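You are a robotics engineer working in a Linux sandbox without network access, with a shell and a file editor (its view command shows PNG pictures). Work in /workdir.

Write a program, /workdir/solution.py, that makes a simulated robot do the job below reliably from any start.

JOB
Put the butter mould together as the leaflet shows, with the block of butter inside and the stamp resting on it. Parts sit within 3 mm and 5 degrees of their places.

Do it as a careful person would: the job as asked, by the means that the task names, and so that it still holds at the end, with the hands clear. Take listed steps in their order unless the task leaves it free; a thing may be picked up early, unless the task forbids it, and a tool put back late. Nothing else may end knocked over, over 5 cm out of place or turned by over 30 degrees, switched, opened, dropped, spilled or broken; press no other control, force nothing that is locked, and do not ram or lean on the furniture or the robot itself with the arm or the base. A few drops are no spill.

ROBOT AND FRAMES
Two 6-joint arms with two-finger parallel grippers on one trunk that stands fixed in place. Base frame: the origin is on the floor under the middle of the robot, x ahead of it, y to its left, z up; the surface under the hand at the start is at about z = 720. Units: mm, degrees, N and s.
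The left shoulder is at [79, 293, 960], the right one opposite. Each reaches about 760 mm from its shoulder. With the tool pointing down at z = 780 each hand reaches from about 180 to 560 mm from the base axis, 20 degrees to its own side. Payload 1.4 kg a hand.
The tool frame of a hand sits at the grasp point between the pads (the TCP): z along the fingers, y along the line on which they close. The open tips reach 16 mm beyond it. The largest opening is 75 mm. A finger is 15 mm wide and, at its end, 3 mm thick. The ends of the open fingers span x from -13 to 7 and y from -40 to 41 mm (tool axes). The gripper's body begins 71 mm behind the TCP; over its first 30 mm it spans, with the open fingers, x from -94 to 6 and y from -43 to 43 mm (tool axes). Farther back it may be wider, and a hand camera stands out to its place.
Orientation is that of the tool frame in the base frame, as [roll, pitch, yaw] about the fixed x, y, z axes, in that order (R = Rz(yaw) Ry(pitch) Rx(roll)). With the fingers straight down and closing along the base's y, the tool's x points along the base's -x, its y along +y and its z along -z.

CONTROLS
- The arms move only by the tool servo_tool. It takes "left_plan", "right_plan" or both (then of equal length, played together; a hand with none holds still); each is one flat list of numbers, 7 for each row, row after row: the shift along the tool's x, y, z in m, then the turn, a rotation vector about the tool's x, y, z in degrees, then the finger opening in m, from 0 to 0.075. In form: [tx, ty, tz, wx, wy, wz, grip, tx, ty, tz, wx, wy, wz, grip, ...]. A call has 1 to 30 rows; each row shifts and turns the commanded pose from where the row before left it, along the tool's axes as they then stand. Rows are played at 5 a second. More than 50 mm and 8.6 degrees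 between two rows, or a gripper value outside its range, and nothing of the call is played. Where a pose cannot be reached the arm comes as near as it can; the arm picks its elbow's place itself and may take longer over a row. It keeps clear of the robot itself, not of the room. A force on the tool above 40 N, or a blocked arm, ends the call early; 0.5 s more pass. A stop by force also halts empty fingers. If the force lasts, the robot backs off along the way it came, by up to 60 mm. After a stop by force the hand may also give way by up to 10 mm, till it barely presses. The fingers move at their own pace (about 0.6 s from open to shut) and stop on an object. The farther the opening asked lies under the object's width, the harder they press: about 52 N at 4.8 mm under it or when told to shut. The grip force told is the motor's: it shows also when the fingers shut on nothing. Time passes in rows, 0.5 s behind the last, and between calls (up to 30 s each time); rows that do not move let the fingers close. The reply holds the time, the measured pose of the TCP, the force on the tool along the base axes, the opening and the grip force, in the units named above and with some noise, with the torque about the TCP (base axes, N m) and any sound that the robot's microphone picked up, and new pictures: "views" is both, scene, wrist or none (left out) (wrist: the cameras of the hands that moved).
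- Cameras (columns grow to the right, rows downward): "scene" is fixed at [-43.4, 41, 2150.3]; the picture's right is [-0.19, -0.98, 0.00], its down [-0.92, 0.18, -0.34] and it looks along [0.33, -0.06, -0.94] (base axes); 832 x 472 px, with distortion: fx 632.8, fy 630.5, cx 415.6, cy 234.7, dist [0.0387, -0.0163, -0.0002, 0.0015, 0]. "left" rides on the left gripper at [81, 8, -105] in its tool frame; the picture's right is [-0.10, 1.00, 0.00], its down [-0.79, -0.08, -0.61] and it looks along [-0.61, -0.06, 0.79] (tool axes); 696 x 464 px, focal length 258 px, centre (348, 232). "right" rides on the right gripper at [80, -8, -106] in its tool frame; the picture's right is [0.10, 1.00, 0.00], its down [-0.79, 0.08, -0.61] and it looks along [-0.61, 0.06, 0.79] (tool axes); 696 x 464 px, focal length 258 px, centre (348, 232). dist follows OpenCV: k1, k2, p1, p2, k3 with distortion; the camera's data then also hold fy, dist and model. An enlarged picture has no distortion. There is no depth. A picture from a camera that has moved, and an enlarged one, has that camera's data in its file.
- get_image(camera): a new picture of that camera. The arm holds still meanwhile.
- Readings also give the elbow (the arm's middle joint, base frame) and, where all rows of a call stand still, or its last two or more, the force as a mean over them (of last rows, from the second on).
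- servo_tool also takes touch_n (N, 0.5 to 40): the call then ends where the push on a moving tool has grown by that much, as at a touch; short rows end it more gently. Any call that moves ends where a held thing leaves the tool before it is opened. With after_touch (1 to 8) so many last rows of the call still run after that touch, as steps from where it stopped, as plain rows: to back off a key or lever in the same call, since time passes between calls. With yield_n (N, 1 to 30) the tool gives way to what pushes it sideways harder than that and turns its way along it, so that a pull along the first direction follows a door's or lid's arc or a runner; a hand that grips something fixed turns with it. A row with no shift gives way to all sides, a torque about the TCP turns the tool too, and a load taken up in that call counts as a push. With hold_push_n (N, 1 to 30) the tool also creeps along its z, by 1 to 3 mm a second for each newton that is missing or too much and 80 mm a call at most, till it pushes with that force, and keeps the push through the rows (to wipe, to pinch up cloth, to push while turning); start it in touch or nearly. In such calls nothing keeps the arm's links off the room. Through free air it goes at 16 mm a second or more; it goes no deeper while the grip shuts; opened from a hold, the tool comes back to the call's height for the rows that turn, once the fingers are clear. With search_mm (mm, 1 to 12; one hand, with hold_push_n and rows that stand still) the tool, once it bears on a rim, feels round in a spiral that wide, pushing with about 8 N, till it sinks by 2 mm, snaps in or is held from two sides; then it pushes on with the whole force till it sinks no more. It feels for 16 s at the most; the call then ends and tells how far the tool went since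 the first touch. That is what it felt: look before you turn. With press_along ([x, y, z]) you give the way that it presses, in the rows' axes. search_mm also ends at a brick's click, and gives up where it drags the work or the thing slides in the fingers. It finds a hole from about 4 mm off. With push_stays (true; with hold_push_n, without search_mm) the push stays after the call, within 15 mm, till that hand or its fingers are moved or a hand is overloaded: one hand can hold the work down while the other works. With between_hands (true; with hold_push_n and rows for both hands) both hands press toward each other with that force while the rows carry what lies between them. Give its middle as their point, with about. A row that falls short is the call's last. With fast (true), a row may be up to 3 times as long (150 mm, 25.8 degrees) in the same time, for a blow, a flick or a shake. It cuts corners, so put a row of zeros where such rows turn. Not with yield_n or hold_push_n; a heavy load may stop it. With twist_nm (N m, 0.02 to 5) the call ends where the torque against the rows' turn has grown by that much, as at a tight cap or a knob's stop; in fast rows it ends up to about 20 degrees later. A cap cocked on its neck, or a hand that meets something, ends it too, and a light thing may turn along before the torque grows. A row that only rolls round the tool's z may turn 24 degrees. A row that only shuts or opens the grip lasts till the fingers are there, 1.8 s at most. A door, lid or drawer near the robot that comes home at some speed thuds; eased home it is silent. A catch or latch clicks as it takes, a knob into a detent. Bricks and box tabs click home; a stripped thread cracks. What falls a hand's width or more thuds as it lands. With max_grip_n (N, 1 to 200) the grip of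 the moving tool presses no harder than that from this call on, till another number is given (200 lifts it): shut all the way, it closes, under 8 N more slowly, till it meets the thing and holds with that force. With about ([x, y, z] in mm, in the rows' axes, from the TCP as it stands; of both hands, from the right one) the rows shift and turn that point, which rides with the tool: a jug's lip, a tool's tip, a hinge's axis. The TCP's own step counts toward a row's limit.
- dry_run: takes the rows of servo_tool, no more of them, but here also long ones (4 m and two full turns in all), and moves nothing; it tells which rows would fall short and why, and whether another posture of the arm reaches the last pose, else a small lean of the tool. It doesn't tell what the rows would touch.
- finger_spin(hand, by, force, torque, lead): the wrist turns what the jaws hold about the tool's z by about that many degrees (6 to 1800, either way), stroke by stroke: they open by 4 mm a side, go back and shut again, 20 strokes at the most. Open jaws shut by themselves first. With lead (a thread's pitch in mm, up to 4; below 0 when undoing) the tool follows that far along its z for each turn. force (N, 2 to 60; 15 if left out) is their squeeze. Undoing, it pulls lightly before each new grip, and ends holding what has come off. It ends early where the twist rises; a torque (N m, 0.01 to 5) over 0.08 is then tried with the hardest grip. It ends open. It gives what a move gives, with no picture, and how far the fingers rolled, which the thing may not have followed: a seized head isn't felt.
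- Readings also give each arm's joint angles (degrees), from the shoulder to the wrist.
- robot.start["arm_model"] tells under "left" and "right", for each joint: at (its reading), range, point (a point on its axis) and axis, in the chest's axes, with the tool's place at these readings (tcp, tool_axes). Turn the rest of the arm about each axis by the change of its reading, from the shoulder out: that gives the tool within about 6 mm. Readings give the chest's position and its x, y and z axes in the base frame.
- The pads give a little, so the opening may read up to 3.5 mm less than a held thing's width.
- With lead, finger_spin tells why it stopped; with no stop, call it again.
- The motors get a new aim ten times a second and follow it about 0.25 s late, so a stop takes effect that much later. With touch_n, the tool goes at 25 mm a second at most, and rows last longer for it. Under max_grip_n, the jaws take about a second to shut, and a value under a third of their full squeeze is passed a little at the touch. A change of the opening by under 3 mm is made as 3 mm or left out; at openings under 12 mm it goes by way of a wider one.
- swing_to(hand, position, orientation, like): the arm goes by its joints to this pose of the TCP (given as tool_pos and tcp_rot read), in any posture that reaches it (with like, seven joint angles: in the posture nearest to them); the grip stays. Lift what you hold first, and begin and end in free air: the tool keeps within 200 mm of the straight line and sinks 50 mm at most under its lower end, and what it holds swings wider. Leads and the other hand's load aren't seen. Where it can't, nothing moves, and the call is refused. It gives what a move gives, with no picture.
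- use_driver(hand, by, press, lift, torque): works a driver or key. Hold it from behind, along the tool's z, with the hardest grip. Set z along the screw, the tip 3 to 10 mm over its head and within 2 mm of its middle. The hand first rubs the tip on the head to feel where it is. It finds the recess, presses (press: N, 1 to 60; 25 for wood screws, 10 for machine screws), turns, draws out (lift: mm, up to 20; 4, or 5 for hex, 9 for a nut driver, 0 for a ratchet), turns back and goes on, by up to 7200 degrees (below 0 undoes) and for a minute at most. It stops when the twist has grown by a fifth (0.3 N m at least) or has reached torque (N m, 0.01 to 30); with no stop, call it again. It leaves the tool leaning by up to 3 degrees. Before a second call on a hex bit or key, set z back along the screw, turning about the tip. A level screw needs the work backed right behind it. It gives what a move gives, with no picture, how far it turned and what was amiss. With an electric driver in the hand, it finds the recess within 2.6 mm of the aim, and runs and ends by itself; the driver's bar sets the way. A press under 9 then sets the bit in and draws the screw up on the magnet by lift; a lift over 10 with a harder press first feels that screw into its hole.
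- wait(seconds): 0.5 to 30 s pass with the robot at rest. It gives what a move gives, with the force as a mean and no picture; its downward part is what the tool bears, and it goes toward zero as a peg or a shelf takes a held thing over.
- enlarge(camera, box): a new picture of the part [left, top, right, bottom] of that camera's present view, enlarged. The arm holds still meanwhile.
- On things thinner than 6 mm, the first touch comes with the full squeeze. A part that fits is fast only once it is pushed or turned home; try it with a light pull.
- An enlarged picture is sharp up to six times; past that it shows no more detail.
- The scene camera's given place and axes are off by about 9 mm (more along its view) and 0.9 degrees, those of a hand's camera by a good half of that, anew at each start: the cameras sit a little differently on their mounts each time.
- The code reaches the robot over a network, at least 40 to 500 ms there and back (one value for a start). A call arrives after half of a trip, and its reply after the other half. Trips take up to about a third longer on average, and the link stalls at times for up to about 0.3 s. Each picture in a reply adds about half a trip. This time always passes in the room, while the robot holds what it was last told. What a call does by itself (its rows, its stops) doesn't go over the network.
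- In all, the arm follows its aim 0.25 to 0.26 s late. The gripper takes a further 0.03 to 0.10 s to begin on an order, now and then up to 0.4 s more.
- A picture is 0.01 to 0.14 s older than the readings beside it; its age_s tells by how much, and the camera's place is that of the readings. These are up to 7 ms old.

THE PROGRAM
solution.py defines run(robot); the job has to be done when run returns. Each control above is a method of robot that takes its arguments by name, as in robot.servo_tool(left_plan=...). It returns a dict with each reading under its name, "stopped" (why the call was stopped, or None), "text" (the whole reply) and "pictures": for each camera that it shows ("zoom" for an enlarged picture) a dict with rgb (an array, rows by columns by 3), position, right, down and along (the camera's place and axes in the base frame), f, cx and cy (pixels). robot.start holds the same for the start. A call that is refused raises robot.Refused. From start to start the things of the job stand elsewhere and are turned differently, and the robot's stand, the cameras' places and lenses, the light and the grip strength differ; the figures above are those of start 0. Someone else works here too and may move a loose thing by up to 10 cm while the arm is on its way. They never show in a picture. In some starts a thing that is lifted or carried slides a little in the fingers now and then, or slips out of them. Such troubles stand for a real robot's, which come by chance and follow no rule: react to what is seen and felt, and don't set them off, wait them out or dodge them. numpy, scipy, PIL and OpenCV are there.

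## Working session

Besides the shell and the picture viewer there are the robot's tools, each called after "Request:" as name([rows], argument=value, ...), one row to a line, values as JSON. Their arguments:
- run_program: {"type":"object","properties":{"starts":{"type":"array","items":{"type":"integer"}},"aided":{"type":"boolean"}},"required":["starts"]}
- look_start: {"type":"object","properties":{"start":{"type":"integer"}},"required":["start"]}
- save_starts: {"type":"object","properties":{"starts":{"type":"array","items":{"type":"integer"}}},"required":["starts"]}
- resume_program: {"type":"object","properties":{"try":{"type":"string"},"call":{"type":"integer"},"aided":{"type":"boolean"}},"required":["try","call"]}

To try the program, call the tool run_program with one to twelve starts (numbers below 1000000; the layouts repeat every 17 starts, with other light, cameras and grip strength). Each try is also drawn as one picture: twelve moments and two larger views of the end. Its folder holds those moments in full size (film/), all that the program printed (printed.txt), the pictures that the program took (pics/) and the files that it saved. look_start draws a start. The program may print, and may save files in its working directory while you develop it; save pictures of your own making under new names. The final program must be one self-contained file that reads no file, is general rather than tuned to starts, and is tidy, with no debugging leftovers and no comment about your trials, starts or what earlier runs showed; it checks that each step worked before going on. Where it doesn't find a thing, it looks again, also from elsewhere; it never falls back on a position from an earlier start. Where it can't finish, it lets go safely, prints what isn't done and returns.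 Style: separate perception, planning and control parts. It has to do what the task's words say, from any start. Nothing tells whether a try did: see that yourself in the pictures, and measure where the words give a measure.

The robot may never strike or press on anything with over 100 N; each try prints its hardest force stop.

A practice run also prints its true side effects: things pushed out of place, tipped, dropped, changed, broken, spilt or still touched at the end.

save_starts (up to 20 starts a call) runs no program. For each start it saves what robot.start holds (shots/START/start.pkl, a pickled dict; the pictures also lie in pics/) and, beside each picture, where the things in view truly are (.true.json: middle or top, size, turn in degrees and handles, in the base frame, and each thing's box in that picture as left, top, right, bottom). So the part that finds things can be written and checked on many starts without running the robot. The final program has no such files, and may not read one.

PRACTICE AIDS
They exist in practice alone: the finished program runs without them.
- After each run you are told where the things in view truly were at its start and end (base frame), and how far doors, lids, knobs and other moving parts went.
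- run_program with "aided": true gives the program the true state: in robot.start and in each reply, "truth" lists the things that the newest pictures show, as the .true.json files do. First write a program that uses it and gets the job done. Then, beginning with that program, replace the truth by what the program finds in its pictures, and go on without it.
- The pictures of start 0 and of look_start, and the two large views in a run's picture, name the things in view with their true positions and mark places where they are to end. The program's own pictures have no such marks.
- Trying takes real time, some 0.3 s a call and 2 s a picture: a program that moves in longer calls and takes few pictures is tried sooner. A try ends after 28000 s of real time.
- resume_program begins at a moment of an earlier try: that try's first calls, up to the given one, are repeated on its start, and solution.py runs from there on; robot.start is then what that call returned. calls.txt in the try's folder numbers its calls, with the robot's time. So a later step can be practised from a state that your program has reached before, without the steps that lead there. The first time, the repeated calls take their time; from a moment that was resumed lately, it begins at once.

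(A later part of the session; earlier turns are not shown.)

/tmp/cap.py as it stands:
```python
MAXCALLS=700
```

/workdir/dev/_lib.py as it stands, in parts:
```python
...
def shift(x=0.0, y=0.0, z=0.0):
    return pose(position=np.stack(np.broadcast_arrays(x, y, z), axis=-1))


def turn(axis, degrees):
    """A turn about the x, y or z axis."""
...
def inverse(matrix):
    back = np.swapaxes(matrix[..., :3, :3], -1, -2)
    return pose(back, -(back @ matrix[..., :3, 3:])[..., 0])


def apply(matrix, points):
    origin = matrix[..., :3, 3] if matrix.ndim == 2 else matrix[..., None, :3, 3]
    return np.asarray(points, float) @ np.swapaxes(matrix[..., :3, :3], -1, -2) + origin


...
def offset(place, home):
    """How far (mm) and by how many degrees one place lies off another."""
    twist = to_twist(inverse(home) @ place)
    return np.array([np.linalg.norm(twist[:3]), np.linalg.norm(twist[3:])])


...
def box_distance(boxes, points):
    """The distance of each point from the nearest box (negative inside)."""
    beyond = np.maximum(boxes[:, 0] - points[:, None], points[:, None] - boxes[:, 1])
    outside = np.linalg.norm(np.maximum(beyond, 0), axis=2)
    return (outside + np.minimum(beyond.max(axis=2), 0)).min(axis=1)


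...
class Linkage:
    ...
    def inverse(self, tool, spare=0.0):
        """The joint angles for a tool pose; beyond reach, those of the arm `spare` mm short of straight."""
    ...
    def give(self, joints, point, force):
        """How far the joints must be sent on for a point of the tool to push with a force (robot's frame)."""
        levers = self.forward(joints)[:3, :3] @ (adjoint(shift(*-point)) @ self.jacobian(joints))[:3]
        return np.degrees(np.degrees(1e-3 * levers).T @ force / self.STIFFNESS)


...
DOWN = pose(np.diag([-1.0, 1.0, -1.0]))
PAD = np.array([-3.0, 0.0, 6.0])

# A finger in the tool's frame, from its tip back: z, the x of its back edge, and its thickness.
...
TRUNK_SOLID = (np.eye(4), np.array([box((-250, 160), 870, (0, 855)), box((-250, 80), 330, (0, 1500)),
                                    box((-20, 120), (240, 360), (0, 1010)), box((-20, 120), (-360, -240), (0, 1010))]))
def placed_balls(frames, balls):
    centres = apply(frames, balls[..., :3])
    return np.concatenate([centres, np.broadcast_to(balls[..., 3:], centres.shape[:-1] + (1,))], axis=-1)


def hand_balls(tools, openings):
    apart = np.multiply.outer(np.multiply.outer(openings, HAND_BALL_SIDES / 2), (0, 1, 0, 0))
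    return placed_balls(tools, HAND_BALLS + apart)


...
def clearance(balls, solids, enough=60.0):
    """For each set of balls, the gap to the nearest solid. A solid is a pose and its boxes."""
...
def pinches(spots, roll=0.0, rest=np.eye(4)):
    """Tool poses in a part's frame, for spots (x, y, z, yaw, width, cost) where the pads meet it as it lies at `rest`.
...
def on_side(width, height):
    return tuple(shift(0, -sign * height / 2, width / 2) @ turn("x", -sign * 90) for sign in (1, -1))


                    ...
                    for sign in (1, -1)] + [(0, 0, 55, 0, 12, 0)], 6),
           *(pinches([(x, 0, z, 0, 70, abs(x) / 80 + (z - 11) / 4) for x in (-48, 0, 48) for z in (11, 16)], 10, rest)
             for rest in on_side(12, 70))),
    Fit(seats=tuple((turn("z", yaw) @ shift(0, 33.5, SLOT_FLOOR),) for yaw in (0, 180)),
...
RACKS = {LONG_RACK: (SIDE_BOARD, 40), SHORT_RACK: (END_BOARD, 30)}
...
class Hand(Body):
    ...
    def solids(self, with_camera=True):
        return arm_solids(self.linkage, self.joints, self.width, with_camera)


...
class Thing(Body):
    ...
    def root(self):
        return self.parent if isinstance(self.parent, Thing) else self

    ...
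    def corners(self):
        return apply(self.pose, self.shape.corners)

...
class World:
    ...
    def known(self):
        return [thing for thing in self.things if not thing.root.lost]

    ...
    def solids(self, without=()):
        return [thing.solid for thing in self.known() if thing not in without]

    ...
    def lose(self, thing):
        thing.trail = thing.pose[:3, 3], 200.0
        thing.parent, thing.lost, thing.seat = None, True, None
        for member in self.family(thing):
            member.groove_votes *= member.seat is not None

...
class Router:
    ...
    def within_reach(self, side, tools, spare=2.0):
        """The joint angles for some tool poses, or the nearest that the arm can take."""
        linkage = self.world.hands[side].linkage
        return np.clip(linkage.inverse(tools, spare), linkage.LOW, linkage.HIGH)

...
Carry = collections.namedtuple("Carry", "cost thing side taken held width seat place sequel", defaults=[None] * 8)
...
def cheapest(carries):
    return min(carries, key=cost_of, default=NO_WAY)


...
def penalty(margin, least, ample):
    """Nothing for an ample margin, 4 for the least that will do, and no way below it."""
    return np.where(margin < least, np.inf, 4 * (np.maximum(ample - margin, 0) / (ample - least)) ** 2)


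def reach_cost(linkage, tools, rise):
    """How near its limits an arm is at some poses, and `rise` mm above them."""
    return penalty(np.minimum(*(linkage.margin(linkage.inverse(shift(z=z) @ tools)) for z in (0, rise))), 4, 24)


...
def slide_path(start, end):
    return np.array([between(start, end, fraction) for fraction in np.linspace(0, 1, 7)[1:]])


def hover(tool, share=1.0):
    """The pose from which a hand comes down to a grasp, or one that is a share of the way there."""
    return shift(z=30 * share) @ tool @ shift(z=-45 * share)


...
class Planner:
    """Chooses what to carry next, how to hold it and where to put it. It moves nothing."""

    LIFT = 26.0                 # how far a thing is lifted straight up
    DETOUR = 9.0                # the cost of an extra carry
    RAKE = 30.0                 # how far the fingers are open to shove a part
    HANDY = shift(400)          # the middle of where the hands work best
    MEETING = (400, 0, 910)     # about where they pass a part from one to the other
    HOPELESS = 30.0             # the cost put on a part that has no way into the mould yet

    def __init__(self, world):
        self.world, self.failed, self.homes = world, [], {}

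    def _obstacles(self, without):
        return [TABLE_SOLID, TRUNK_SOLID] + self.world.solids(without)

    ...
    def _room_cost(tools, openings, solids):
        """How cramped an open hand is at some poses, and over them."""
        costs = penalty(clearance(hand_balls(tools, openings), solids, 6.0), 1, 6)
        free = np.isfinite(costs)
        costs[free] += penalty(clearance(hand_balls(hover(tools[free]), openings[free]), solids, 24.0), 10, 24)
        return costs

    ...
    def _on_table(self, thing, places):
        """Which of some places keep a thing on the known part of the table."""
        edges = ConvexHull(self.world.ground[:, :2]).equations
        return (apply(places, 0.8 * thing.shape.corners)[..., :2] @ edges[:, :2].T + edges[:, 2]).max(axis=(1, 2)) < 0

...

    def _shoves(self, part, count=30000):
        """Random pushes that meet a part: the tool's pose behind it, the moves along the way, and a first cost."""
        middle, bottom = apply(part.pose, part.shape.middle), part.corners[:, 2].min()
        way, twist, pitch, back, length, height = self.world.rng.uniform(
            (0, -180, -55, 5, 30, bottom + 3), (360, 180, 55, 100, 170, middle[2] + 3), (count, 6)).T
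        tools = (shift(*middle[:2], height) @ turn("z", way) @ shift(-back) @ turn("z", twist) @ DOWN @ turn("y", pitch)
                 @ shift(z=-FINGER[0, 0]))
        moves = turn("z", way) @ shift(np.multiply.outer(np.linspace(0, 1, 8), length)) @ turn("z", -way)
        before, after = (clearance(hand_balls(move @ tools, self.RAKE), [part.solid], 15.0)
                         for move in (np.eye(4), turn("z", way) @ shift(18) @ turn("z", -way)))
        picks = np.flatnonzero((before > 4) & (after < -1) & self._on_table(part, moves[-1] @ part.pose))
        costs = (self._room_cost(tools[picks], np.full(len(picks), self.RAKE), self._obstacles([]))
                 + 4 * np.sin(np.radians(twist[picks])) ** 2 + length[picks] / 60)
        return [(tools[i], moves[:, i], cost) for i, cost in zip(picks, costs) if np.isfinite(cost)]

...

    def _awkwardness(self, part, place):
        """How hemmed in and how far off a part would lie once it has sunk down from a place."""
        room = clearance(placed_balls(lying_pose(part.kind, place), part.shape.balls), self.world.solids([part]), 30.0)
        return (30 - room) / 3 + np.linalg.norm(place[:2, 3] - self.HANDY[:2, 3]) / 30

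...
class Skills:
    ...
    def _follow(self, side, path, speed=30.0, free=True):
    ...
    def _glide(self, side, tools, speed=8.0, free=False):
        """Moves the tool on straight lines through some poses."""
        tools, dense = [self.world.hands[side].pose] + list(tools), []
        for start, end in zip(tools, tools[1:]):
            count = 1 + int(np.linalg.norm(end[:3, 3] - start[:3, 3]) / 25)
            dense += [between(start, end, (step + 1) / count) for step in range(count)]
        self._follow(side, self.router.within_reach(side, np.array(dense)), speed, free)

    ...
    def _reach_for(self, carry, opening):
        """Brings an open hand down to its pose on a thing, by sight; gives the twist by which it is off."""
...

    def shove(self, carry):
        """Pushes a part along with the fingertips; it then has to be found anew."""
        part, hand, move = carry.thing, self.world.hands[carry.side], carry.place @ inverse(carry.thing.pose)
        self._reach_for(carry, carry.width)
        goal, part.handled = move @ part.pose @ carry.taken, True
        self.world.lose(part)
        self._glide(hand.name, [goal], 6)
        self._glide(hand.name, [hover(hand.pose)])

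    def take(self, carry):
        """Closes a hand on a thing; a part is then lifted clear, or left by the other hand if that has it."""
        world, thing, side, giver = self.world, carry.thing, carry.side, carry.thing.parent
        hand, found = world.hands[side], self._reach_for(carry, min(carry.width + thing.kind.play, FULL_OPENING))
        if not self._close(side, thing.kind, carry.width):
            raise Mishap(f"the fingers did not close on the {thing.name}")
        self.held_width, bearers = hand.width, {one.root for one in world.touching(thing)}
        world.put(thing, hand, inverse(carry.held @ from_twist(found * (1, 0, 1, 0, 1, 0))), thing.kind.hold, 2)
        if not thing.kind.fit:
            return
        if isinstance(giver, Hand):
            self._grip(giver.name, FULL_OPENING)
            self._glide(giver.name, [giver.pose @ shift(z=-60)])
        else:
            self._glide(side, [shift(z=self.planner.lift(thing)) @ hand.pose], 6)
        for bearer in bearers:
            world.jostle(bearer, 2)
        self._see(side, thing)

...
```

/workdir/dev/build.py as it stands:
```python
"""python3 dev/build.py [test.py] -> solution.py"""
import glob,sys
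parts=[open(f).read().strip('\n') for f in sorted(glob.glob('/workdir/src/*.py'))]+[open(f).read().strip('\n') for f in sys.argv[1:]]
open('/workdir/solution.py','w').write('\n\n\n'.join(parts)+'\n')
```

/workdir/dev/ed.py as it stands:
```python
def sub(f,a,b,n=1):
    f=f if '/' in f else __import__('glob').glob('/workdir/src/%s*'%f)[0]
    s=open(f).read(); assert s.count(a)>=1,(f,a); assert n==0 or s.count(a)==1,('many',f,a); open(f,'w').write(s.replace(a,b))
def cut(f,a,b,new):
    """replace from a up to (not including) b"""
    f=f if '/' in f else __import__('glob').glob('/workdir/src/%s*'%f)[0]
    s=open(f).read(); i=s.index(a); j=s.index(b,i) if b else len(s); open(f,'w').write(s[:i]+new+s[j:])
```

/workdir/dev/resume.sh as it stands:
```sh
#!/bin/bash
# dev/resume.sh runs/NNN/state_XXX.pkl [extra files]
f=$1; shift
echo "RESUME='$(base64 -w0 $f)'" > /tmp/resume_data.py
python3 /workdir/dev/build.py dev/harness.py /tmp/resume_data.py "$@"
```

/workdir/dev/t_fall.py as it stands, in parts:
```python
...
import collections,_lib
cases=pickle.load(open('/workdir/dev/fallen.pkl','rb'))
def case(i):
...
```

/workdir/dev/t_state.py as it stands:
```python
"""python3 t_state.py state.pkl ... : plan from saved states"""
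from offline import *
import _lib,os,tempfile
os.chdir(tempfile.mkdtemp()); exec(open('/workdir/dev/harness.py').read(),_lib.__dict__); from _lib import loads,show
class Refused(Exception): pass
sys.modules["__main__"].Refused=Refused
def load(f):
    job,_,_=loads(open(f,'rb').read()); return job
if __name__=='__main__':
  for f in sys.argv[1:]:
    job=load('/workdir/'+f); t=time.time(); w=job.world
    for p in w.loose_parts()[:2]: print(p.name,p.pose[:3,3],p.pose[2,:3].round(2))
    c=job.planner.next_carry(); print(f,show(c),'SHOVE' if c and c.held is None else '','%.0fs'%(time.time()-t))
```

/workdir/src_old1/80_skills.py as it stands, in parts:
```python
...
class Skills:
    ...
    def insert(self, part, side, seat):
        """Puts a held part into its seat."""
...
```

```bash
cd /workdir && cat src/22_linkage.py src/70_arm.py src/60_routes.py
```

```text
class Linkage:
    """The kinematics of one arm. Joint angles run from the shoulder out; all methods take arrays."""

    UPPER_ARM, FOREARM, WRIST, SHOULDER_OFFSET, STRAIGHT_ELBOW = 264.0, 252.25, 74.0, 20.0, 13.76
    TOOL = shift(44.0, 0.0, 166.27)
    LOW = np.array([-148, -88, 22, -88, 2, -118.0])
    HIGH = np.array([173, 118, 175, 88, 178, 118.0])
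    STIFFNESS = np.array([80, 80, 80, 10, 10, 10.0])     # N m a radian

    def __init__(self, side):
        self.sign = 1 if side == "right" else -1
        self.root = np.array([60, -300 * self.sign, 960.0])

    def frames(self, joints):
        """Frames at the shoulder, the elbow, the forearm's end, the wrist and the tool; z runs along each link."""
        q = np.moveaxis(np.asarray(joints, float), -1, 0)
        shoulder = shift(*self.root) @ turn("z", self.sign * q[0]) @ shift(self.SHOULDER_OFFSET) @ turn("y", q[1])
        elbow = shoulder @ shift(z=self.UPPER_ARM) @ turn("y", q[2] - self.STRAIGHT_ELBOW)
        knuckle = elbow @ shift(z=self.FOREARM) @ turn("y", q[3] + self.STRAIGHT_ELBOW)
        wrist = knuckle @ shift(z=self.WRIST) @ turn("x", self.sign * (q[4] - 90))
        return shoulder, elbow, knuckle, wrist, wrist @ turn("z", self.sign * q[5]) @ self.TOOL

    def forward(self, joints):
        return self.frames(joints)[-1]

    def inverse(self, tool, spare=0.0):
        """The joint angles for a tool pose; beyond reach, those of the arm `spare` mm short of straight."""
        wrist = tool @ inverse(self.TOOL)
        x, y, z = np.moveaxis(wrist[..., :3, 3] - self.root, -1, 0)
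        azimuth = np.degrees(np.arctan2(y, x))
        local = turn("z", -azimuth) @ wrist
        pitch = np.arctan2(local[..., 0, 2], local[..., 2, 2]) % (2 * math.pi)
        sideways = -np.degrees(np.arcsin(np.clip(local[..., 1, 2], -1, 1)))
        roll = np.degrees(np.arctan2(local[..., 1, 0], local[..., 1, 1]))
        out, up = np.hypot(x, y) - self.SHOULDER_OFFSET - self.WRIST * np.sin(pitch), z - self.WRIST * np.cos(pitch)
        a, b = self.UPPER_ARM, self.FOREARM
        span = np.minimum(np.hypot(out, up), a + b - spare)
        bend = np.arccos(np.clip((span ** 2 - a * a - b * b) / (2 * a * b), -1, 1))
        lean = np.degrees(np.arctan2(out, up) - np.arctan2(b * np.sin(bend), a + b * np.cos(bend)))
        elbow = np.degrees(bend) + self.STRAIGHT_ELBOW
        return np.stack([self.sign * azimuth, lean, elbow, np.degrees(pitch) - lean - elbow,
                         90 + self.sign * sideways, self.sign * roll], axis=-1)

    def margin(self, joints):
        """How many degrees the tightest joint is from the end of its range."""
        return np.minimum(joints - self.LOW, self.HIGH - joints).min(axis=-1)

    def jacobian(self, joints):
        """The tool's twist, in its own frame, for one degree of each joint."""
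        steps = inverse(self.forward(joints)) @ self.forward(joints + 1e-3 * np.eye(6))
        return np.vstack([steps[:, :3, 3].T, np.degrees(steps[:, (2, 0, 1), (1, 2, 0)]).T]) / 1e-3

    def give(self, joints, point, force):
        """How far the joints must be sent on for a point of the tool to push with a force (robot's frame)."""
        levers = self.forward(joints)[:3, :3] @ (adjoint(shift(*-point)) @ self.jacobian(joints))[:3]
        return np.degrees(np.degrees(1e-3 * levers).T @ force / self.STIFFNESS)
# ----------------------------------------------------------------------------
# Control
# ----------------------------------------------------------------------------

class Drag:
    """How far an arm's joints rest from their aims: each droops, and trails by its friction. Both are learnt."""

    USUAL_FRICTION = np.array([0.32, 1.55, 0.9, 0.8, 0.7, 0.7])
    SCATTER = np.array([0.08, 0.15, 0.25, 0.3, 0.12, 0.12])
    SAG = np.array([0.1, 0.25, 0.3, 0.7, 0.7, 0.4])

    def __init__(self):
        self.state = np.c_[np.zeros(6), self.USUAL_FRICTION]
        self.covariance = np.c_[self.SAG, 0.25 * self.USUAL_FRICTION][:, None] ** 2 * np.eye(2)

    @staticmethod
    def _terms(joints, direction):
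        """What droop and friction count for; the shoulder's friction grows as the arm leans out."""
        load = np.array([1, 0.75 + 0.65 * math.sin(math.radians(joints[1])), 1, 1, 1, 1])
        return np.c_[np.ones(6), direction * load]

    def aim(self, joints, direction=0):
        """The aims that bring the joints to some angles, if they get there moving in these directions."""
        return joints + (self.state * self._terms(joints, direction)).sum(axis=1)

    def doubt(self, amount):
        """Allows for a change of posture or load."""
        self.covariance += (amount * np.c_[self.SAG, 0.1 * self.USUAL_FRICTION])[:, None] ** 2 * np.eye(2)

    def learn(self, joints, direction, aim, roughness):
        """Takes in where the joints came to rest for some aims; direction 0 tells nothing."""
        terms = self._terms(joints, direction) * (direction != 0)[:, None]
        shared = (self.covariance @ terms[..., None])[..., 0]
        gain = shared / ((terms * shared).sum(axis=1) + (roughness * self.SCATTER) ** 2)[:, None]
        self.state = self.state + gain * np.clip(aim - self.aim(joints, direction), -2, 2)[:, None]
        self.covariance = self.covariance - gain[..., None] * shared[:, None]


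class Arm:
    """Drives one arm by its joints, leading each by as much as it drags."""

    LEAST_STEP = np.array([0.06, 0.12, 0.15, 0.15, 0.12, 0.15])

    def __init__(self, robot, side):
        self.robot, self.side, self.linkage, self.drag = robot, side, Linkage(side), Drag()
        self.read(robot.start)
        self.aim, self.direction, self.adrift, self.opening = self.joints.copy(), np.zeros(6), True, FULL_OPENING

    def read(self, reply):
        """Takes the readings of a reply; the tool's pose sharpens the rounded joint angles."""
        joints = np.delete(reply[f"{self.side}_joint angles"], 2)
        rotation = Rotation.from_euler("xyz", reply[f"{self.side}_tcp_rot"], degrees=True).as_matrix()
        miss = to_twist(inverse(self.linkage.forward(joints)) @ pose(rotation, reply[f"{self.side}_tool_pos"]))
        weights = np.array([0.3, 0.3, 0.3, 1, 1, 1])
        system = np.vstack([self.linkage.jacobian(joints) * weights[:, None], np.eye(6)])
        self.joints = joints + np.linalg.lstsq(system, np.r_[miss * weights, np.zeros(6)], rcond=None)[0]
        self.width, self.squeeze, self.reply = reply[f"{self.side}_grip_width"], reply[f"{self.side}_grasp_force"], reply

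    def _steps(self, start, end, speed):
        """Aims from `start` to `end`, a row apart."""
        count = 1
        while True:
            aims = np.linspace(start, end, count + 1)
            tools = self.linkage.forward(aims)
            longest = max((np.array(list(map(offset, tools, tools[1:]))) / (speed, 7.5)).max(),
                          np.abs(end - start).max() / count / max(0.2 * speed, 1.0))
            if longest <= 1:
                return list(aims[1:])
            count = max(count + 1, math.ceil(count * longest))

    def _play(self, aims, **options):
        """Sends the aims as rows; tells whether all of them were played."""
        for first in range(0, len(aims), 30):
            batch = aims[first:first + 30]
            tools = self.linkage.forward([self.aim] + batch)
            rows = [np.r_[to_twist(step) * (1e-3, 1e-3, 1e-3, 1, 1, 1), self.opening * 1e-3]
                    for step in inverse(tools[:-1]) @ tools[1:]]
            self.read(self.robot.servo_tool(**{f"{self.side}_plan": np.ravel(rows).tolist()}, **options))
            self.aim = batch[-1]
            if self.reply["stopped"] or any("out of reach" in key for key in self.reply):
                self.aim, self.direction, self.adrift = self.drag.aim(self.joints), np.zeros(6), True
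                self.drag.doubt(3)
                return False
        return True

    def follow(self, path, speed=30.0, free=True):
        """Moves through joint targets at `speed` mm a row. A move through free air teaches how the joints drag."""
        aims, here, moved, direction = [self.aim], self.joints, np.zeros(6), self.direction
        for target in np.clip(path, self.linkage.LOW + 1, self.linkage.HIGH - 1.5):
            moving = np.abs(target - here) > self.LEAST_STEP
            moved = np.where(moving, np.where(moved * (target - here) > 0, moved, 0) + target - here, moved)
            turning, direction = moving & (np.sign(moved) != direction), np.where(moving, np.sign(moved), direction)
            if turning.any():
                aims += self._steps(aims[-1], np.where(turning, self.drag.aim(here, 0.7 * direction), aims[-1]), 45)
            still = np.clip(aims[-1], self.drag.aim(here, -1), self.drag.aim(here, 1))
            aims += self._steps(aims[-1], np.where(moving, self.drag.aim(target, direction), still), speed)
            here = np.where(moving, target, here)
        self.drag.doubt(0.08 + 0.02 * np.abs(here - self.joints).max())
        start, self.direction, done = self.joints, direction, self._play(aims[1:] + aims[-1:])
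        if done and free:
            stirred, short = direction * (self.joints - start) > 0.05, direction * (here - self.joints) > 0
            telling = (np.abs(moved) > 2 * self.LEAST_STEP) & (stirred | short)
            self.drag.learn(self.joints, direction * telling, self.aim, 1 + (speed / 15) ** 2)
        return done

    def relax(self):
        """Stops pushing against whatever the tool bears on."""
        self.direction = np.zeros(6)
        return self._play(self._steps(self.aim, self.drag.aim(self.joints), 6))

    def anchor(self):
        """Sends the aim as an absolute pose; at the start and after a stop the robot's own may differ from it."""
        tool = self.linkage.forward(self.aim)
        angles = Rotation.from_matrix(tool[:3, :3]).as_euler("xyz", degrees=True)
        self.read(self.robot.swing_to(hand=self.side, position=tool[:3, 3].tolist(), orientation=angles.tolist(),
                                      like=np.insert(self.aim, 2, 0).tolist()))
        self.adrift, self.direction, self.drag = False, np.zeros(6), Drag()

    def grip(self, opening, force):
        """Sets the fingers, and waits until they have come to rest."""
        self.opening = opening
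        self.drag.doubt(0.7)
        for _ in range(4):
            before = self.width
            self._play([self.aim] * 3, max_grip_n=force)
            if abs(self.width - opening) < 1.5 or abs(self.width - before) < 1.0:
                return
# ----------------------------------------------------------------------------
# Planning
# ----------------------------------------------------------------------------

# An idle arm waits at its post, from where its camera watches the work. From the lookouts it searches.
POST = np.array([-33.5, 6, 97.5, 78, 65, -31.5])
LOOKOUTS = np.array([(10, 15, 92, 70, 90, 0), (45, 15, 92, 70, 90, 0), (25, 40, 55, 60, 90, 0), (-15, 15, 92, 70, 90, 0.0)])


def other(side):
    return "left" if side == "right" else "right"


class Router:
    """Finds ways for an arm through the room. It works in true joint angles and moves nothing."""

    def __init__(self, world):
        self.world = world

    def within_reach(self, side, tools, spare=2.0):
        """The joint angles for some tool poses, or the nearest that the arm can take."""
        linkage = self.world.hands[side].linkage
        return np.clip(linkage.inverse(tools, spare), linkage.LOW, linkage.HIGH)

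    def _with_load(self, side, tools, balls):
        """Adds the balls that fill a hand's load."""
        loads = [placed_balls(tools @ load.link.value, load.shape.balls) for load in self.world.borne_by(self.world.hands[side])]
        return np.concatenate([balls] + loads, axis=-2)

    def _balls(self, side, tools):
        return self._with_load(side, tools, hand_balls(tools, self.world.hands[side].width))

    def gaps(self, side, joints):
        """The room round an arm and its load in some postures."""
        hand = self.world.hands[side]
        tools = hand.linkage.forward(joints)
        whole = self._with_load(side, tools, arm_balls(hand.linkage, joints, hand.width))
        return np.min([clearance(self._balls(side, tools), [TRUNK_SOLID]),
                       clearance(whole, self.world.hands[other(side)].solids(), 85) - 25,
                       clearance(whole, [TABLE_SOLID] + self.world.solids(self.world.borne_by(hand)))], axis=0)

    def _is_clear(self, side, path, distance):
        """Whether a path keeps a distance; it may begin and end close to things."""
        joints = np.vstack([np.linspace(a, b, 2 + int(np.abs(b - a).max() / 2)) for a, b in zip(path, path[1:])])
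        gaps, points = self.gaps(side, joints), self.world.hands[side].linkage.forward(joints)[:, :3, 3]
        needed = [gaps[end] - 2 + 0.25 * np.linalg.norm(points - points[end], axis=1) for end in (0, -1)]
        return bool((gaps >= np.minimum(np.minimum(*needed), distance)).all())

    def _arches(self, side, ends):
        """Pairs of postures over two poses of the tool, from low to high."""
        balls = self._balls(side, ends)
        lowest = (balls[..., 2] - balls[..., 3]).min(axis=1) - TABLE
        return [list(self.within_reach(side, shift(z=np.maximum(height - lowest, 0)) @ ends, 8.0))
                for height in (90, 115, 145, 190, 250)]

    def route(self, side, goal):
        """Joint targets that lead to `goal` over everything on the table, or None. The hand may have to back off first."""
        hand, rng = self.world.hands[side], self.world.rng
        if self.gaps(side, goal) < 2:
            return None
        ends = hand.linkage.forward([hand.joints, goal])
        backed = ends @ shift(z=(-40, 0))
        detours = self._arches(side, ends) + [[self.within_reach(side, backed[0])] + vias for vias in self._arches(side, backed)]
        for pick in rng.integers(1, len(detours), 40):
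            *first, last = detours[pick]
            middle = (first[-1] + last) / 2 + rng.normal(size=6) * (10, 15, 20, 20, 20, 10)
            detours.append(first + [np.clip(middle, hand.linkage.LOW + 3, hand.linkage.HIGH - 3), last])
        return next((vias + [goal] for distance in (25, 10) for vias in detours
                     if self._is_clear(side, [hand.joints] + vias + [goal], distance)), None)
```

```bash
cd /workdir && cat > /tmp/e.py <<'E'
import sys; sys.path.insert(0,'/workdir/dev')
from ed import *
sub('26','''           *(pinches([(x, 0, z, 0, 70, abs(x) / 80 + (z - 11) / 4) for x in (-48, 0, 48) for z in (11, 16)], 10, rest)
             for rest in on_side(12, 70))),''','''           *(pinches([(x, apply(rest, (0, 0, width / 2))[1], z, 0, width, (x / 55) ** 2 + (z - 11) / 4) for z in (11, 16)
                      for x, width in ((-78, 54), (-48, 70), (0, 70), (48, 70), (78, 54))], 10, rest) for rest in on_side(12, 70))),''')
cut('62','    def _shoves(self','    def _awkwardness','''    def _shoves(self, part, count=60000):
        """Random pushes that meet a part from behind, or bear on its top ahead of its middle and drag it.

        Gives for each the tool's pose just short of the part, the moves along the way, and a first cost.
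        """
        middle, bottom, top = apply(part.pose, part.shape.middle), part.corners[:, 2].min(), part.corners[:, 2].max()
        way, twist, pitch, back, aside, length, height = self.world.rng.uniform(
            (0, -180, -65, -75, -25, 30, bottom + 3), (360, 180, 65, 100, 25, 170, top + 10), (count, 7)).T
        frames, dragging = shift(*middle[:2], height) @ turn("z", way), back < 0
        tools = frames @ shift(-back, aside * dragging) @ turn("z", twist) @ DOWN @ turn("y", pitch) @ shift(*-TIP)
        moves = frames @ shift(np.multiply.outer(np.linspace(0, 1, 8), length), 0, -self.BEARING * dragging) @ inverse(frames)
        probes = frames @ shift(18 * ~dragging, 0, -(self.BEARING + 2) * dragging) @ inverse(frames) @ tools
        tips = apply(inverse(part.pose) @ probes, TIP + np.outer((0.5, -0.5), (0, self.RAKE, 0)))
        depths = box_distance(part.shape.solid, tips.reshape(-1, 3)).reshape(-1, 2)
        meeting = np.where(dragging, depths.max(axis=1) < 0, (depths.min(axis=1) < -1) & (height < middle[2] + 3))
        picks = np.flatnonzero(meeting & self._on_table(part, moves[-1] @ part.pose))
        costs = (self._room_cost(tools[picks], np.full(len(picks), self.RAKE), self._obstacles([]))
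                 + 4 * np.sin(np.radians(twist[picks])) ** 2 + length[picks] / 100)
        return [(tools[i], moves[:, i], cost) for i, cost in zip(picks, costs) if np.isfinite(cost)]

    def _shove(self, part):
        """A push with the fingertips that brings a part which no hand can take to where it has room. A rack may go along."""
        racks = [one for one in self.world.known() if one.root.kind in RACKS and one is not part]
        fixed, yielding, carries = self.world.solids([part] + racks) + [TRUNK_SOLID], [one.solid for one in racks], []
        for tool, moves, cost in self._shoves(part):
            tools, places = moves @ tool, moves @ inverse(moves[0]) @ part.pose
            gaps, rack_gaps = (clearance(placed_balls(places, part.shape.balls), solids, 2.0) for solids in (fixed, yielding))
            cost += (penalty(clearance(hand_balls(tools, self.RAKE), fixed + yielding, 8.0).min(), 1, 8)
                     + 2 * penalty(gaps.min() - gaps[0], -7, 0) + self._awkwardness(part, places[-1])
                     + np.mean(np.minimum.accumulate(rack_gaps) < rack_gaps[0] - 4) * offset(places[-1], places[0])[0] / 60)
            carries += [Carry(cost + reach_cost(hand.linkage, tools, self.LIFT).max(), part, side, inverse(part.pose) @ tool,
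                              width=self.RAKE, place=moves[-1] @ part.pose) for side, hand in self.world.hands.items()]
        return cheapest(carries)

''')
sub('62','''    HANDY = shift(400) ''','''    BEARING = 8.0               # how far they come down to drag one
    HANDY = shift(400) ''')
sub('24','PAD = np.array([-3.0, 0.0, 6.0])\n','PAD, TIP = np.array([-3.0, 0.0, 6.0]), np.array([0.0, 0.0, 16.0])\n')
cut('80','    def shove(self','    def take(self','''    def shove(self, carry):
        """Pushes a part along with the fingertips, or bears on it and drags it; it then has to be found anew."""
        part, hand, move = carry.thing, self.world.hands[carry.side], carry.place @ inverse(carry.thing.pose)
        self._reach_for(carry, carry.width)
        tool, force, part.handled = part.pose @ carry.taken, (0, 0, -self.DRAG_PRESS * (move[2, 3] < -1)), True
        start = shift(z=move[2, 3]) @ tool
        path = self.router.within_reach(hand.name, np.array([start, *slide_path(start, move @ tool)]))
        self.world.lose(part)
        self._follow(hand.name, [joints + hand.linkage.give(joints, TIP, force) for joints in path], 6, free=False)
        self._glide(hand.name, [hover(hand.pose)])

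''')
sub('80','''    BITES =''','''    DRAG_PRESS = 6.0        # N: how hard the fingertips bear on a part that they drag
    BITES =''')
E
python3 /tmp/e.py; cd dev; python3 t_state.py runs/038_start48/state_121.pkl runs/038_start52/state_082.pkl; python3 t_fall.py rest S $(grep -E '^[0-9]+ side' /tmp/fs.txt | cut -d' ' -f1)
```

```text
side board [698.6 162.4 726. ] [-0. -1. -0.]
end board [387.7 158.1 728.1] [-0. -0.  1.]
runs/038_start48/state_121.pkl side board left cost 14.2 [ 37.5 -24.7  14.4 -87.4 119.8 -83.2] SHOVE [628.3 128.8] [78.3  0. ] y SHOVE 13s
side board [606.7 235.8 733.5] [0.  0.9 0.3]
end board [413.7 292.8 728.2] [-0. -0.  1.]
runs/038_start52/state_082.pkl side board left cost 39.1 [-71.5  11.5  27.3  49.9  89.9 107.1] TABLE [550.3  33.4] [210.3  62.6] y  15s
13 side board [662. 200. 730.] tilt 97 LR+Lf take inf S l 15 SHOVE 6s
58 side board [781. 131. 738.] tilt 111 LR take inf NO WAY 3s
59 side board [749. 102. 737.] tilt 72 B take inf NO WAY 4s
61 side board [829.  66. 726.] tilt 90  take inf NO WAY 7s
63 side board [825. 122. 726.] tilt 90 LR take inf NO WAY 6s
64 side board [765. 102. 748.] tilt 113 B+LR take inf NO WAY 3s
241 side board [640. 307. 745.] tilt 102 LR take inf S l 17 SHOVE 5s
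250 side board [770. 242. 726.] tilt 90 LR take inf NO WAY 3s
295 side board [629. 296. 745.] tilt 102 LR take inf S l 30 SHOVE 4s
296 side board [708. 307. 738.] tilt 110 LR take inf NO WAY 4s
300 side board [626. 280. 750.] tilt 86 LR+S take inf S l 30 SHOVE 6s
301 side board [612. 285. 760.] tilt 35 LR+S take inf NO WAY 4s
303 side board [625. 303. 750.] tilt 90 LR+S take inf S l 29 SHOVE 7s
304 side board [598.  13. 755.] tilt 180  take inf S r 10 SHOVE 4s
308 side board [627. 201. 760.] tilt 4 LR take inf S l 14 SHOVE 3s
309 side board [605. 293. 746.] tilt 69 LR take inf S l 25 SHOVE 4s
313 side board [725. 307. 726.] tilt 90  take inf NO WAY 4s
354 side board [649. -39. 749.] tilt 90 B+LR take inf S l 21 SHOVE 10s
411 side board [635. 113. 726.] tilt 90 LR take inf S l 15 SHOVE 5s
464 side board [694.  47. 739.] tilt 95 LR take inf S l 23 SHOVE 5s
468 side board [647. 163. 745.] tilt 72 LR take inf S l 26 SHOVE 3s
564 side board [809. -55. 741.] tilt 102 LR take inf NO WAY 4s
573 side board [709.  93. 740.] tilt 110 LR+SR take inf NO WAY 3s
574 side board [741.  20. 750.] tilt 90 LR take inf NO WAY 9s
576 side board [734. -28. 750.] tilt 90 LR take inf S r 18 SHOVE 11s
578 side board [678. -22. 745.] tilt 68 LR take inf NO WAY 3s
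[(('side board', False, 'SHOVE'), 13), (('side board', False, 'WAY'), 13), (('side board', True, ''), 9)]
```

```bash
cd /workdir && printf 'MAXCALLS=200\n' > /tmp/cap.py; sh dev/resume.sh runs/038_start48/state_121.pkl /tmp/cap.py
```

```text
(no output)
```

Request:
resume_program(try="038_start48", call=121, aided=true)

```text
start 48: the program ran to its end; ended at 450 s after 79 calls; force stops 0; side effects: none; picture: runs/040_start48/film.png
truly, at the start (base frame, mm): butter mould base middle [575.0, -62.0, 731.0], turned 54.0 degrees; grooved side board middle [592.0, 186.0, 763.0], turned -110.0 degrees; dark end board middle [395.0, 101.0, 758.0], turned -79.0 degrees; grooved side board middle [517.0, 214.0, 763.0], turned -110.0 degrees; dark end board middle [384.0, 160.0, 758.0], turned -79.0 degrees; mould hoop middle [594.0, -323.0, 728.0], turned 179.0 degrees; block of cold butter middle [392.0, -40.0, 743.0], turned 65.0 degrees; butter stamp middle [503.0, -532.0, 749.0], turned 71.0 degrees; butter slab middle [400.0, -303.0, 725.0], turned -91.0 degrees; short board rack middle [389.0, 131.0, 732.0], turned 11.0 degrees; long board rack middle [555.0, 200.0, 732.0], turned -110.0 degrees
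truly, at the end (base frame, mm): butter mould base middle [505.0, -86.0, 731.0], turned 66.0 degrees; grooved side board middle [535.0, -100.0, 767.0], turned -114.0 degrees; dark end board middle [395.0, 101.0, 758.0], turned -79.0 degrees; grooved side board middle [661.0, 99.0, 726.0], turned -133.0 degrees; dark end board middle [384.0, 160.0, 758.0], turned -79.0 degrees; mould hoop middle [594.0, -323.0, 728.0], turned 179.0 degrees; block of cold butter middle [392.0, -40.0, 743.0], turned 65.0 degrees; butter stamp middle [503.0, -532.0, 749.0], turned 71.0 degrees; butter slab middle [400.0, -303.0, 725.0], turned -91.0 degrees; short board rack middle [389.0, 131.0, 732.0], turned 11.0 degrees; long board rack middle [553.0, 201.0, 732.0], turned -111.0 degrees
Trouble: the side board lies otherwise than thought
ENOUGH
```

```bash
cd /workdir && cut -c1-200 runs/040_start48/log.txt | grep -v grooves | head -120
```

```text
[121 0s]  > rise
[121 0s]  > rise
[126 255s]    look 76 s B=0.78 LR=0.83 S=0.77 SR=0.90 E=0.98 E=0.95 H=0.92 Lf=0.99 Bu=0.91 St=0.95 Sl=0.81 B(4,-3,-0) Sl(4,-3,-0)
[126 255s]    look 77 l B=0.91 LR=0.92 S=0.78 SR=0.87 E=0.68 E=0.81 H=0.71 Lf=0.75 Bu=0.98 St=0.94 Sl=0.81 B(4,-3,-0) Sl(4,-3,-0)
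[126 255s]    look 78 r B=0.76 LR=0.92 S=0.97 SR=0.94 E=0.98 E=0.98 H=0.95 Lf=0.96 Bu=1.00 St=0.97 Sl=0.71 B(4,-3,-0) Sl(4,-3,-0)
[129 255s]    look 79 s S=0.94 S(5,-2,-2)
[129 255s]    look 80 l S=0.89 S(4,-2,-1)
[129 255s]    look 81 r S=0.99 S(4,-2,-1)
[129 255s]    look 82 s S=0.94 S(4,-2,-0)
[129 255s]    look 83 l S=0.89 S(4,-2,-0)
[129 255s]    look 84 r S=0.99 S(4,-2,-0)
[129 255s]    look 85 s S=0.82 S(4,-3,1)
[129 255s]    look 86 l S=0.75 S(4,-3,-0)
[129 255s]    look 87 r S=0.82 S(4,-2,-0)
[129 255s]    look 88 s S=0.82 S(4,-3,-0)
[129 255s]    look 89 l S=0.74 S(4,-2,-0)
[129 255s]    look 90 r S=0.83 S(4,-2,-0)
[129 255s]    look 91 s S=0.72 S(4,-3,1)
[129 255s]    look 92 l S=0.68 S(4,-3,-0)
[129 255s]    look 93 r S=0.78 S(4,-2,-0)
[129 255s]    look 94 s S=0.73 S(4,-3,-0)
[129 255s]    look 95 l S=0.68 S(4,-2,-0)
[129 255s]    look 96 r S=0.78 S(4,-2,-0)
[129 255s]    look 97 s S=0.95 S(5,-2,-2)
[129 255s]    look 98 l S=0.87 S(5,-2,-1)
[129 255s]    look 99 r S=0.96 S(4,-2,-0)
[129 255s]    look 100 s S=0.95 S(4,-3,-0)
[129 255s]    look 101 l S=0.86 S(4,-2,-0)
[129 255s]    look 102 r S=0.96 S(4,-2,-0)
[129 255s]  find side board True [698.8 162.7 725.8] 46 tilt 90 (4,-2,-0)
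[129 255s]      ratings Ts88
[129 255s]  survey 105 lost []
[129 255s] === PLAN side board left cost 14.1 [-57.6  23.6   8.9 -98.5 -72.3   7.9] SHOVE [654.7 135.1] [52.6  0. ] y
[132 277s]    look 106 l S=0.81 S(3,-2,-0)
[134 279s]    look 107 l S=0.77 S(3,-2,-0)
[145 300s]    look 108 l S=0.81 S(3,-2,-0)
[151 315s]    look 109 s B=0.78 LR=0.83 S=0.76 SR=0.89 E=0.98 E=0.94 H=0.90 Lf=0.99 Bu=0.91 St=0.94 Sl=0.81 B(4,-3,-0) Sl(4,-3,-0)
[151 315s]    look 110 l B=0.91 LR=0.92 S=0.76 SR=0.88 E=0.74 E=0.83 H=0.74 Lf=0.77 Bu=0.97 St=0.93 Sl=0.79 B(4,-3,-0) Sl(4,-3,-0)
[151 315s]    look 111 r B=0.75 LR=0.90 S=0.97 SR=0.93 E=0.98 E=0.98 H=0.94 Lf=0.94 Bu=1.00 St=1.00 Sl=0.71 B(4,-3,-0) Sl(4,-3,-0)
[154 315s]    look 112 s S=0.94 S(4,-2,-0)
[154 315s]    look 113 l S=0.86 S(4,-2,-0)
[154 315s]    look 114 r S=0.96 S(4,-2,-0)
[154 315s]    look 115 s S=0.94 S(4,-2,-0)
[154 315s]    look 116 l S=0.87 S(4,-2,0)
[154 315s]    look 117 r S=0.96 S(4,-2,-0)
[154 315s]    look 118 s S=0.73 S(4,-2,0)
[154 315s]    look 119 l S=0.68 S(4,-2,0)
[154 315s]    look 120 r S=0.77 S(4,-2,-0)
[154 315s]    look 121 s S=0.73 S(4,-2,-0)
[154 315s]    look 122 l S=0.69 S(4,-2,0)
[154 315s]    look 123 r S=0.76 S(4,-2,-0)
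[154 315s]    look 124 s S=0.81 S(4,-2,-0)
[154 315s]    look 125 l S=0.74 S(4,-2,-0)
[154 315s]    look 126 r S=0.83 S(4,-2,-0)
[154 315s]    look 127 s S=0.82 S(4,-2,-0)
[154 315s]    look 128 l S=0.76 S(4,-2,0)
[154 315s]    look 129 r S=0.83 S(4,-2,-0)
[154 315s]    look 130 s S=0.94 S(4,-2,-1)
[154 315s]    look 131 l S=0.85 S(4,-2,-0)
[154 315s]    look 132 r S=0.99 S(4,-2,-0)
[154 315s]    look 133 s S=0.95 S(4,-2,-0)
[154 315s]    look 134 l S=0.87 S(4,-2,0)
[154 315s]    look 135 r S=0.99 S(4,-2,-0)
[154 315s]  find side board True [698.7 163.5 725.9] -133 tilt 90 (4,-2,-0)
[154 315s]      ratings Ts86
[154 315s]  survey 138 lost []
[154 315s] === PLAN side board left cost 13.2 [ 45.1 -25.2  10.9 -84.2 121.9 -88.7] SHOVE [622.3 113.2] [91.8  0. ] y
[157 336s]    look 139 l S=0.78 S(3,-2,-0)
[159 338s]    look 140 l S=0.79 S(3,-2,-0)
[162 343s]    look 141 l S=0.81 S(3,-1,-0)
[169 361s]    look 142 s B=0.78 LR=0.83 S=0.76 SR=0.88 E=0.98 E=0.95 H=0.90 Lf=0.99 Bu=0.92 St=0.94 Sl=0.81 B(4,-3,-0) Sl(4,-3,-0)
[169 361s]    look 143 l B=0.92 LR=0.90 S=0.76 SR=0.86 E=0.76 E=0.81 H=0.73 Lf=0.77 Bu=0.98 St=0.93 Sl=0.81 B(4,-3,-0) Sl(4,-3,-0)
[169 361s]    look 144 r B=0.75 LR=0.91 S=0.95 SR=0.93 E=0.97 E=0.99 H=0.95 Lf=0.95 Bu=1.00 St=0.99 Sl=0.72 B(4,-3,-0) Sl(4,-3,-0)
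[172 361s]    look 145 s S=0.89 S(6,-4,-1)
[172 361s]    look 146 l S=0.70 S(6,-4,-1)
[172 361s]    look 147 r S=0.94 S(5,-3,-0)
[172 361s]    look 148 s S=0.93 S(5,-2,-0)
[172 361s]    look 149 l S=0.85 S(4,-2,0)
[172 361s]    look 150 r S=0.99 S(4,-2,-0)
[172 361s]    look 151 s S=0.79 S(5,-2,0)
[172 361s]    look 152 l S=0.83 S(5,-2,-0)
[172 361s]    look 153 r S=0.83 S(4,-2,-0)
[172 361s]    look 154 s S=0.80 S(4,-2,-0)
[172 361s]    look 155 l S=0.83 S(4,-2,-0)
[172 361s]    look 156 r S=0.82 S(4,-2,-0)
[172 361s]    look 157 s S=0.71 S(4,-2,1)
[172 361s]    look 158 l S=0.71 S(5,-2,-0)
[172 361s]    look 159 r S=0.78 S(4,-2,0)
[172 361s]    look 160 s S=0.73 S(5,-2,-0)
[172 361s]    look 161 l S=0.71 S(4,-2,0)
[172 361s]    look 162 r S=0.79 S(4,-2,-0)
[172 361s]    look 163 s S=0.94 S(6,-2,-2)
[172 361s]    look 164 l S=0.90 S(5,-2,-1)
[172 361s]    look 165 r S=0.95 S(4,-2,-0)
[172 361s]    look 166 s S=0.94 S(5,-2,-0)
[172 361s]    look 167 l S=0.91 S(4,-2,-0)
[172 361s]    look 168 r S=0.95 S(4,-2,-0)
[172 361s]  find side board True [640.5 121.6 726. ] 47 tilt 90 (4,-2,-0)
[172 361s]      ratings Ts86
[172 361s]  survey 171 lost []
[172 361s] === PLAN side board right cost 7.8 [-84.2  12.7  27.  -86.  -31.3  31.3] TABLE [419.7  74.3] [297.4  93.2] z THEN side board left cost 4.9 [  6.7  -0.   55.4  90.   -0.  155.9] SEAT [ 0.  3
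[175 380s]    look 172 r S=0.90 S(4,-2,-0)
[175 380s] MISHAP the side board lies otherwise than thought in take
[175 380s]  > rise
[175 380s]  > rise
[176 384s] === PLAN side board left cost 17.6 [  51.7  -24.3   28.6   93.6 -111.8   67. ] SHOVE [612.9 106.3] [32.5  0. ] y
[180 410s]    look 173 l S=0.82 S(3,-2,-0)
[182 412s]    look 174 l S=0.82 S(3,-2,-0)
[191 428s]    look 175 l S=0.84 S(3,-2,-0)
[197 444s]    look 176 s B=0.79 LR=0.84 S=0.77 SR=0.88 E=0.97 E=0.93 H=0.92 Lf=0.99 Bu=0.91 St=- Sl=0.81 B(4,-2,-0) Sl(4,-3,-0)
[197 444s]    look 177 l B=0.90 LR=0.93 S=0.76 SR=0.86 E=0.78 E=0.82 H=0.70 Lf=0.75 Bu=0.97 St=0.94 Sl=0.80 B(4,-2,-0) Sl(4,-3,-0)
[197 444s]    look 178 r B=0.76 LR=0.91 S=0.93 SR=0.92 E=0.98 E=0.98 H=0.96 Lf=0.98 Bu=1.00 St=0.96 Sl=0.70 B(4,-2,-0) Sl(4,-3,-0)
[200 444s]    look 179 s S=0.93 S(6,-3,-1)
[200 444s]    look 180 l S=0.83 S(6,-3,-1)
[200 444s]    look 181 r S=0.99 S(5,0,-1)
[200 444s]    look 182 s S=0.94 S(4,-1,-0)
[200 444s]    look 183 l S=0.84 S(4,-1,-0)
[200 444s]    look 184 r S=0.99 S(4,-1,-0)
[200 444s]    look 185 s S=0.80 S(5,-1,-1)
[200 444s]    look 186 l S=0.78 S(4,-1,-1)
```

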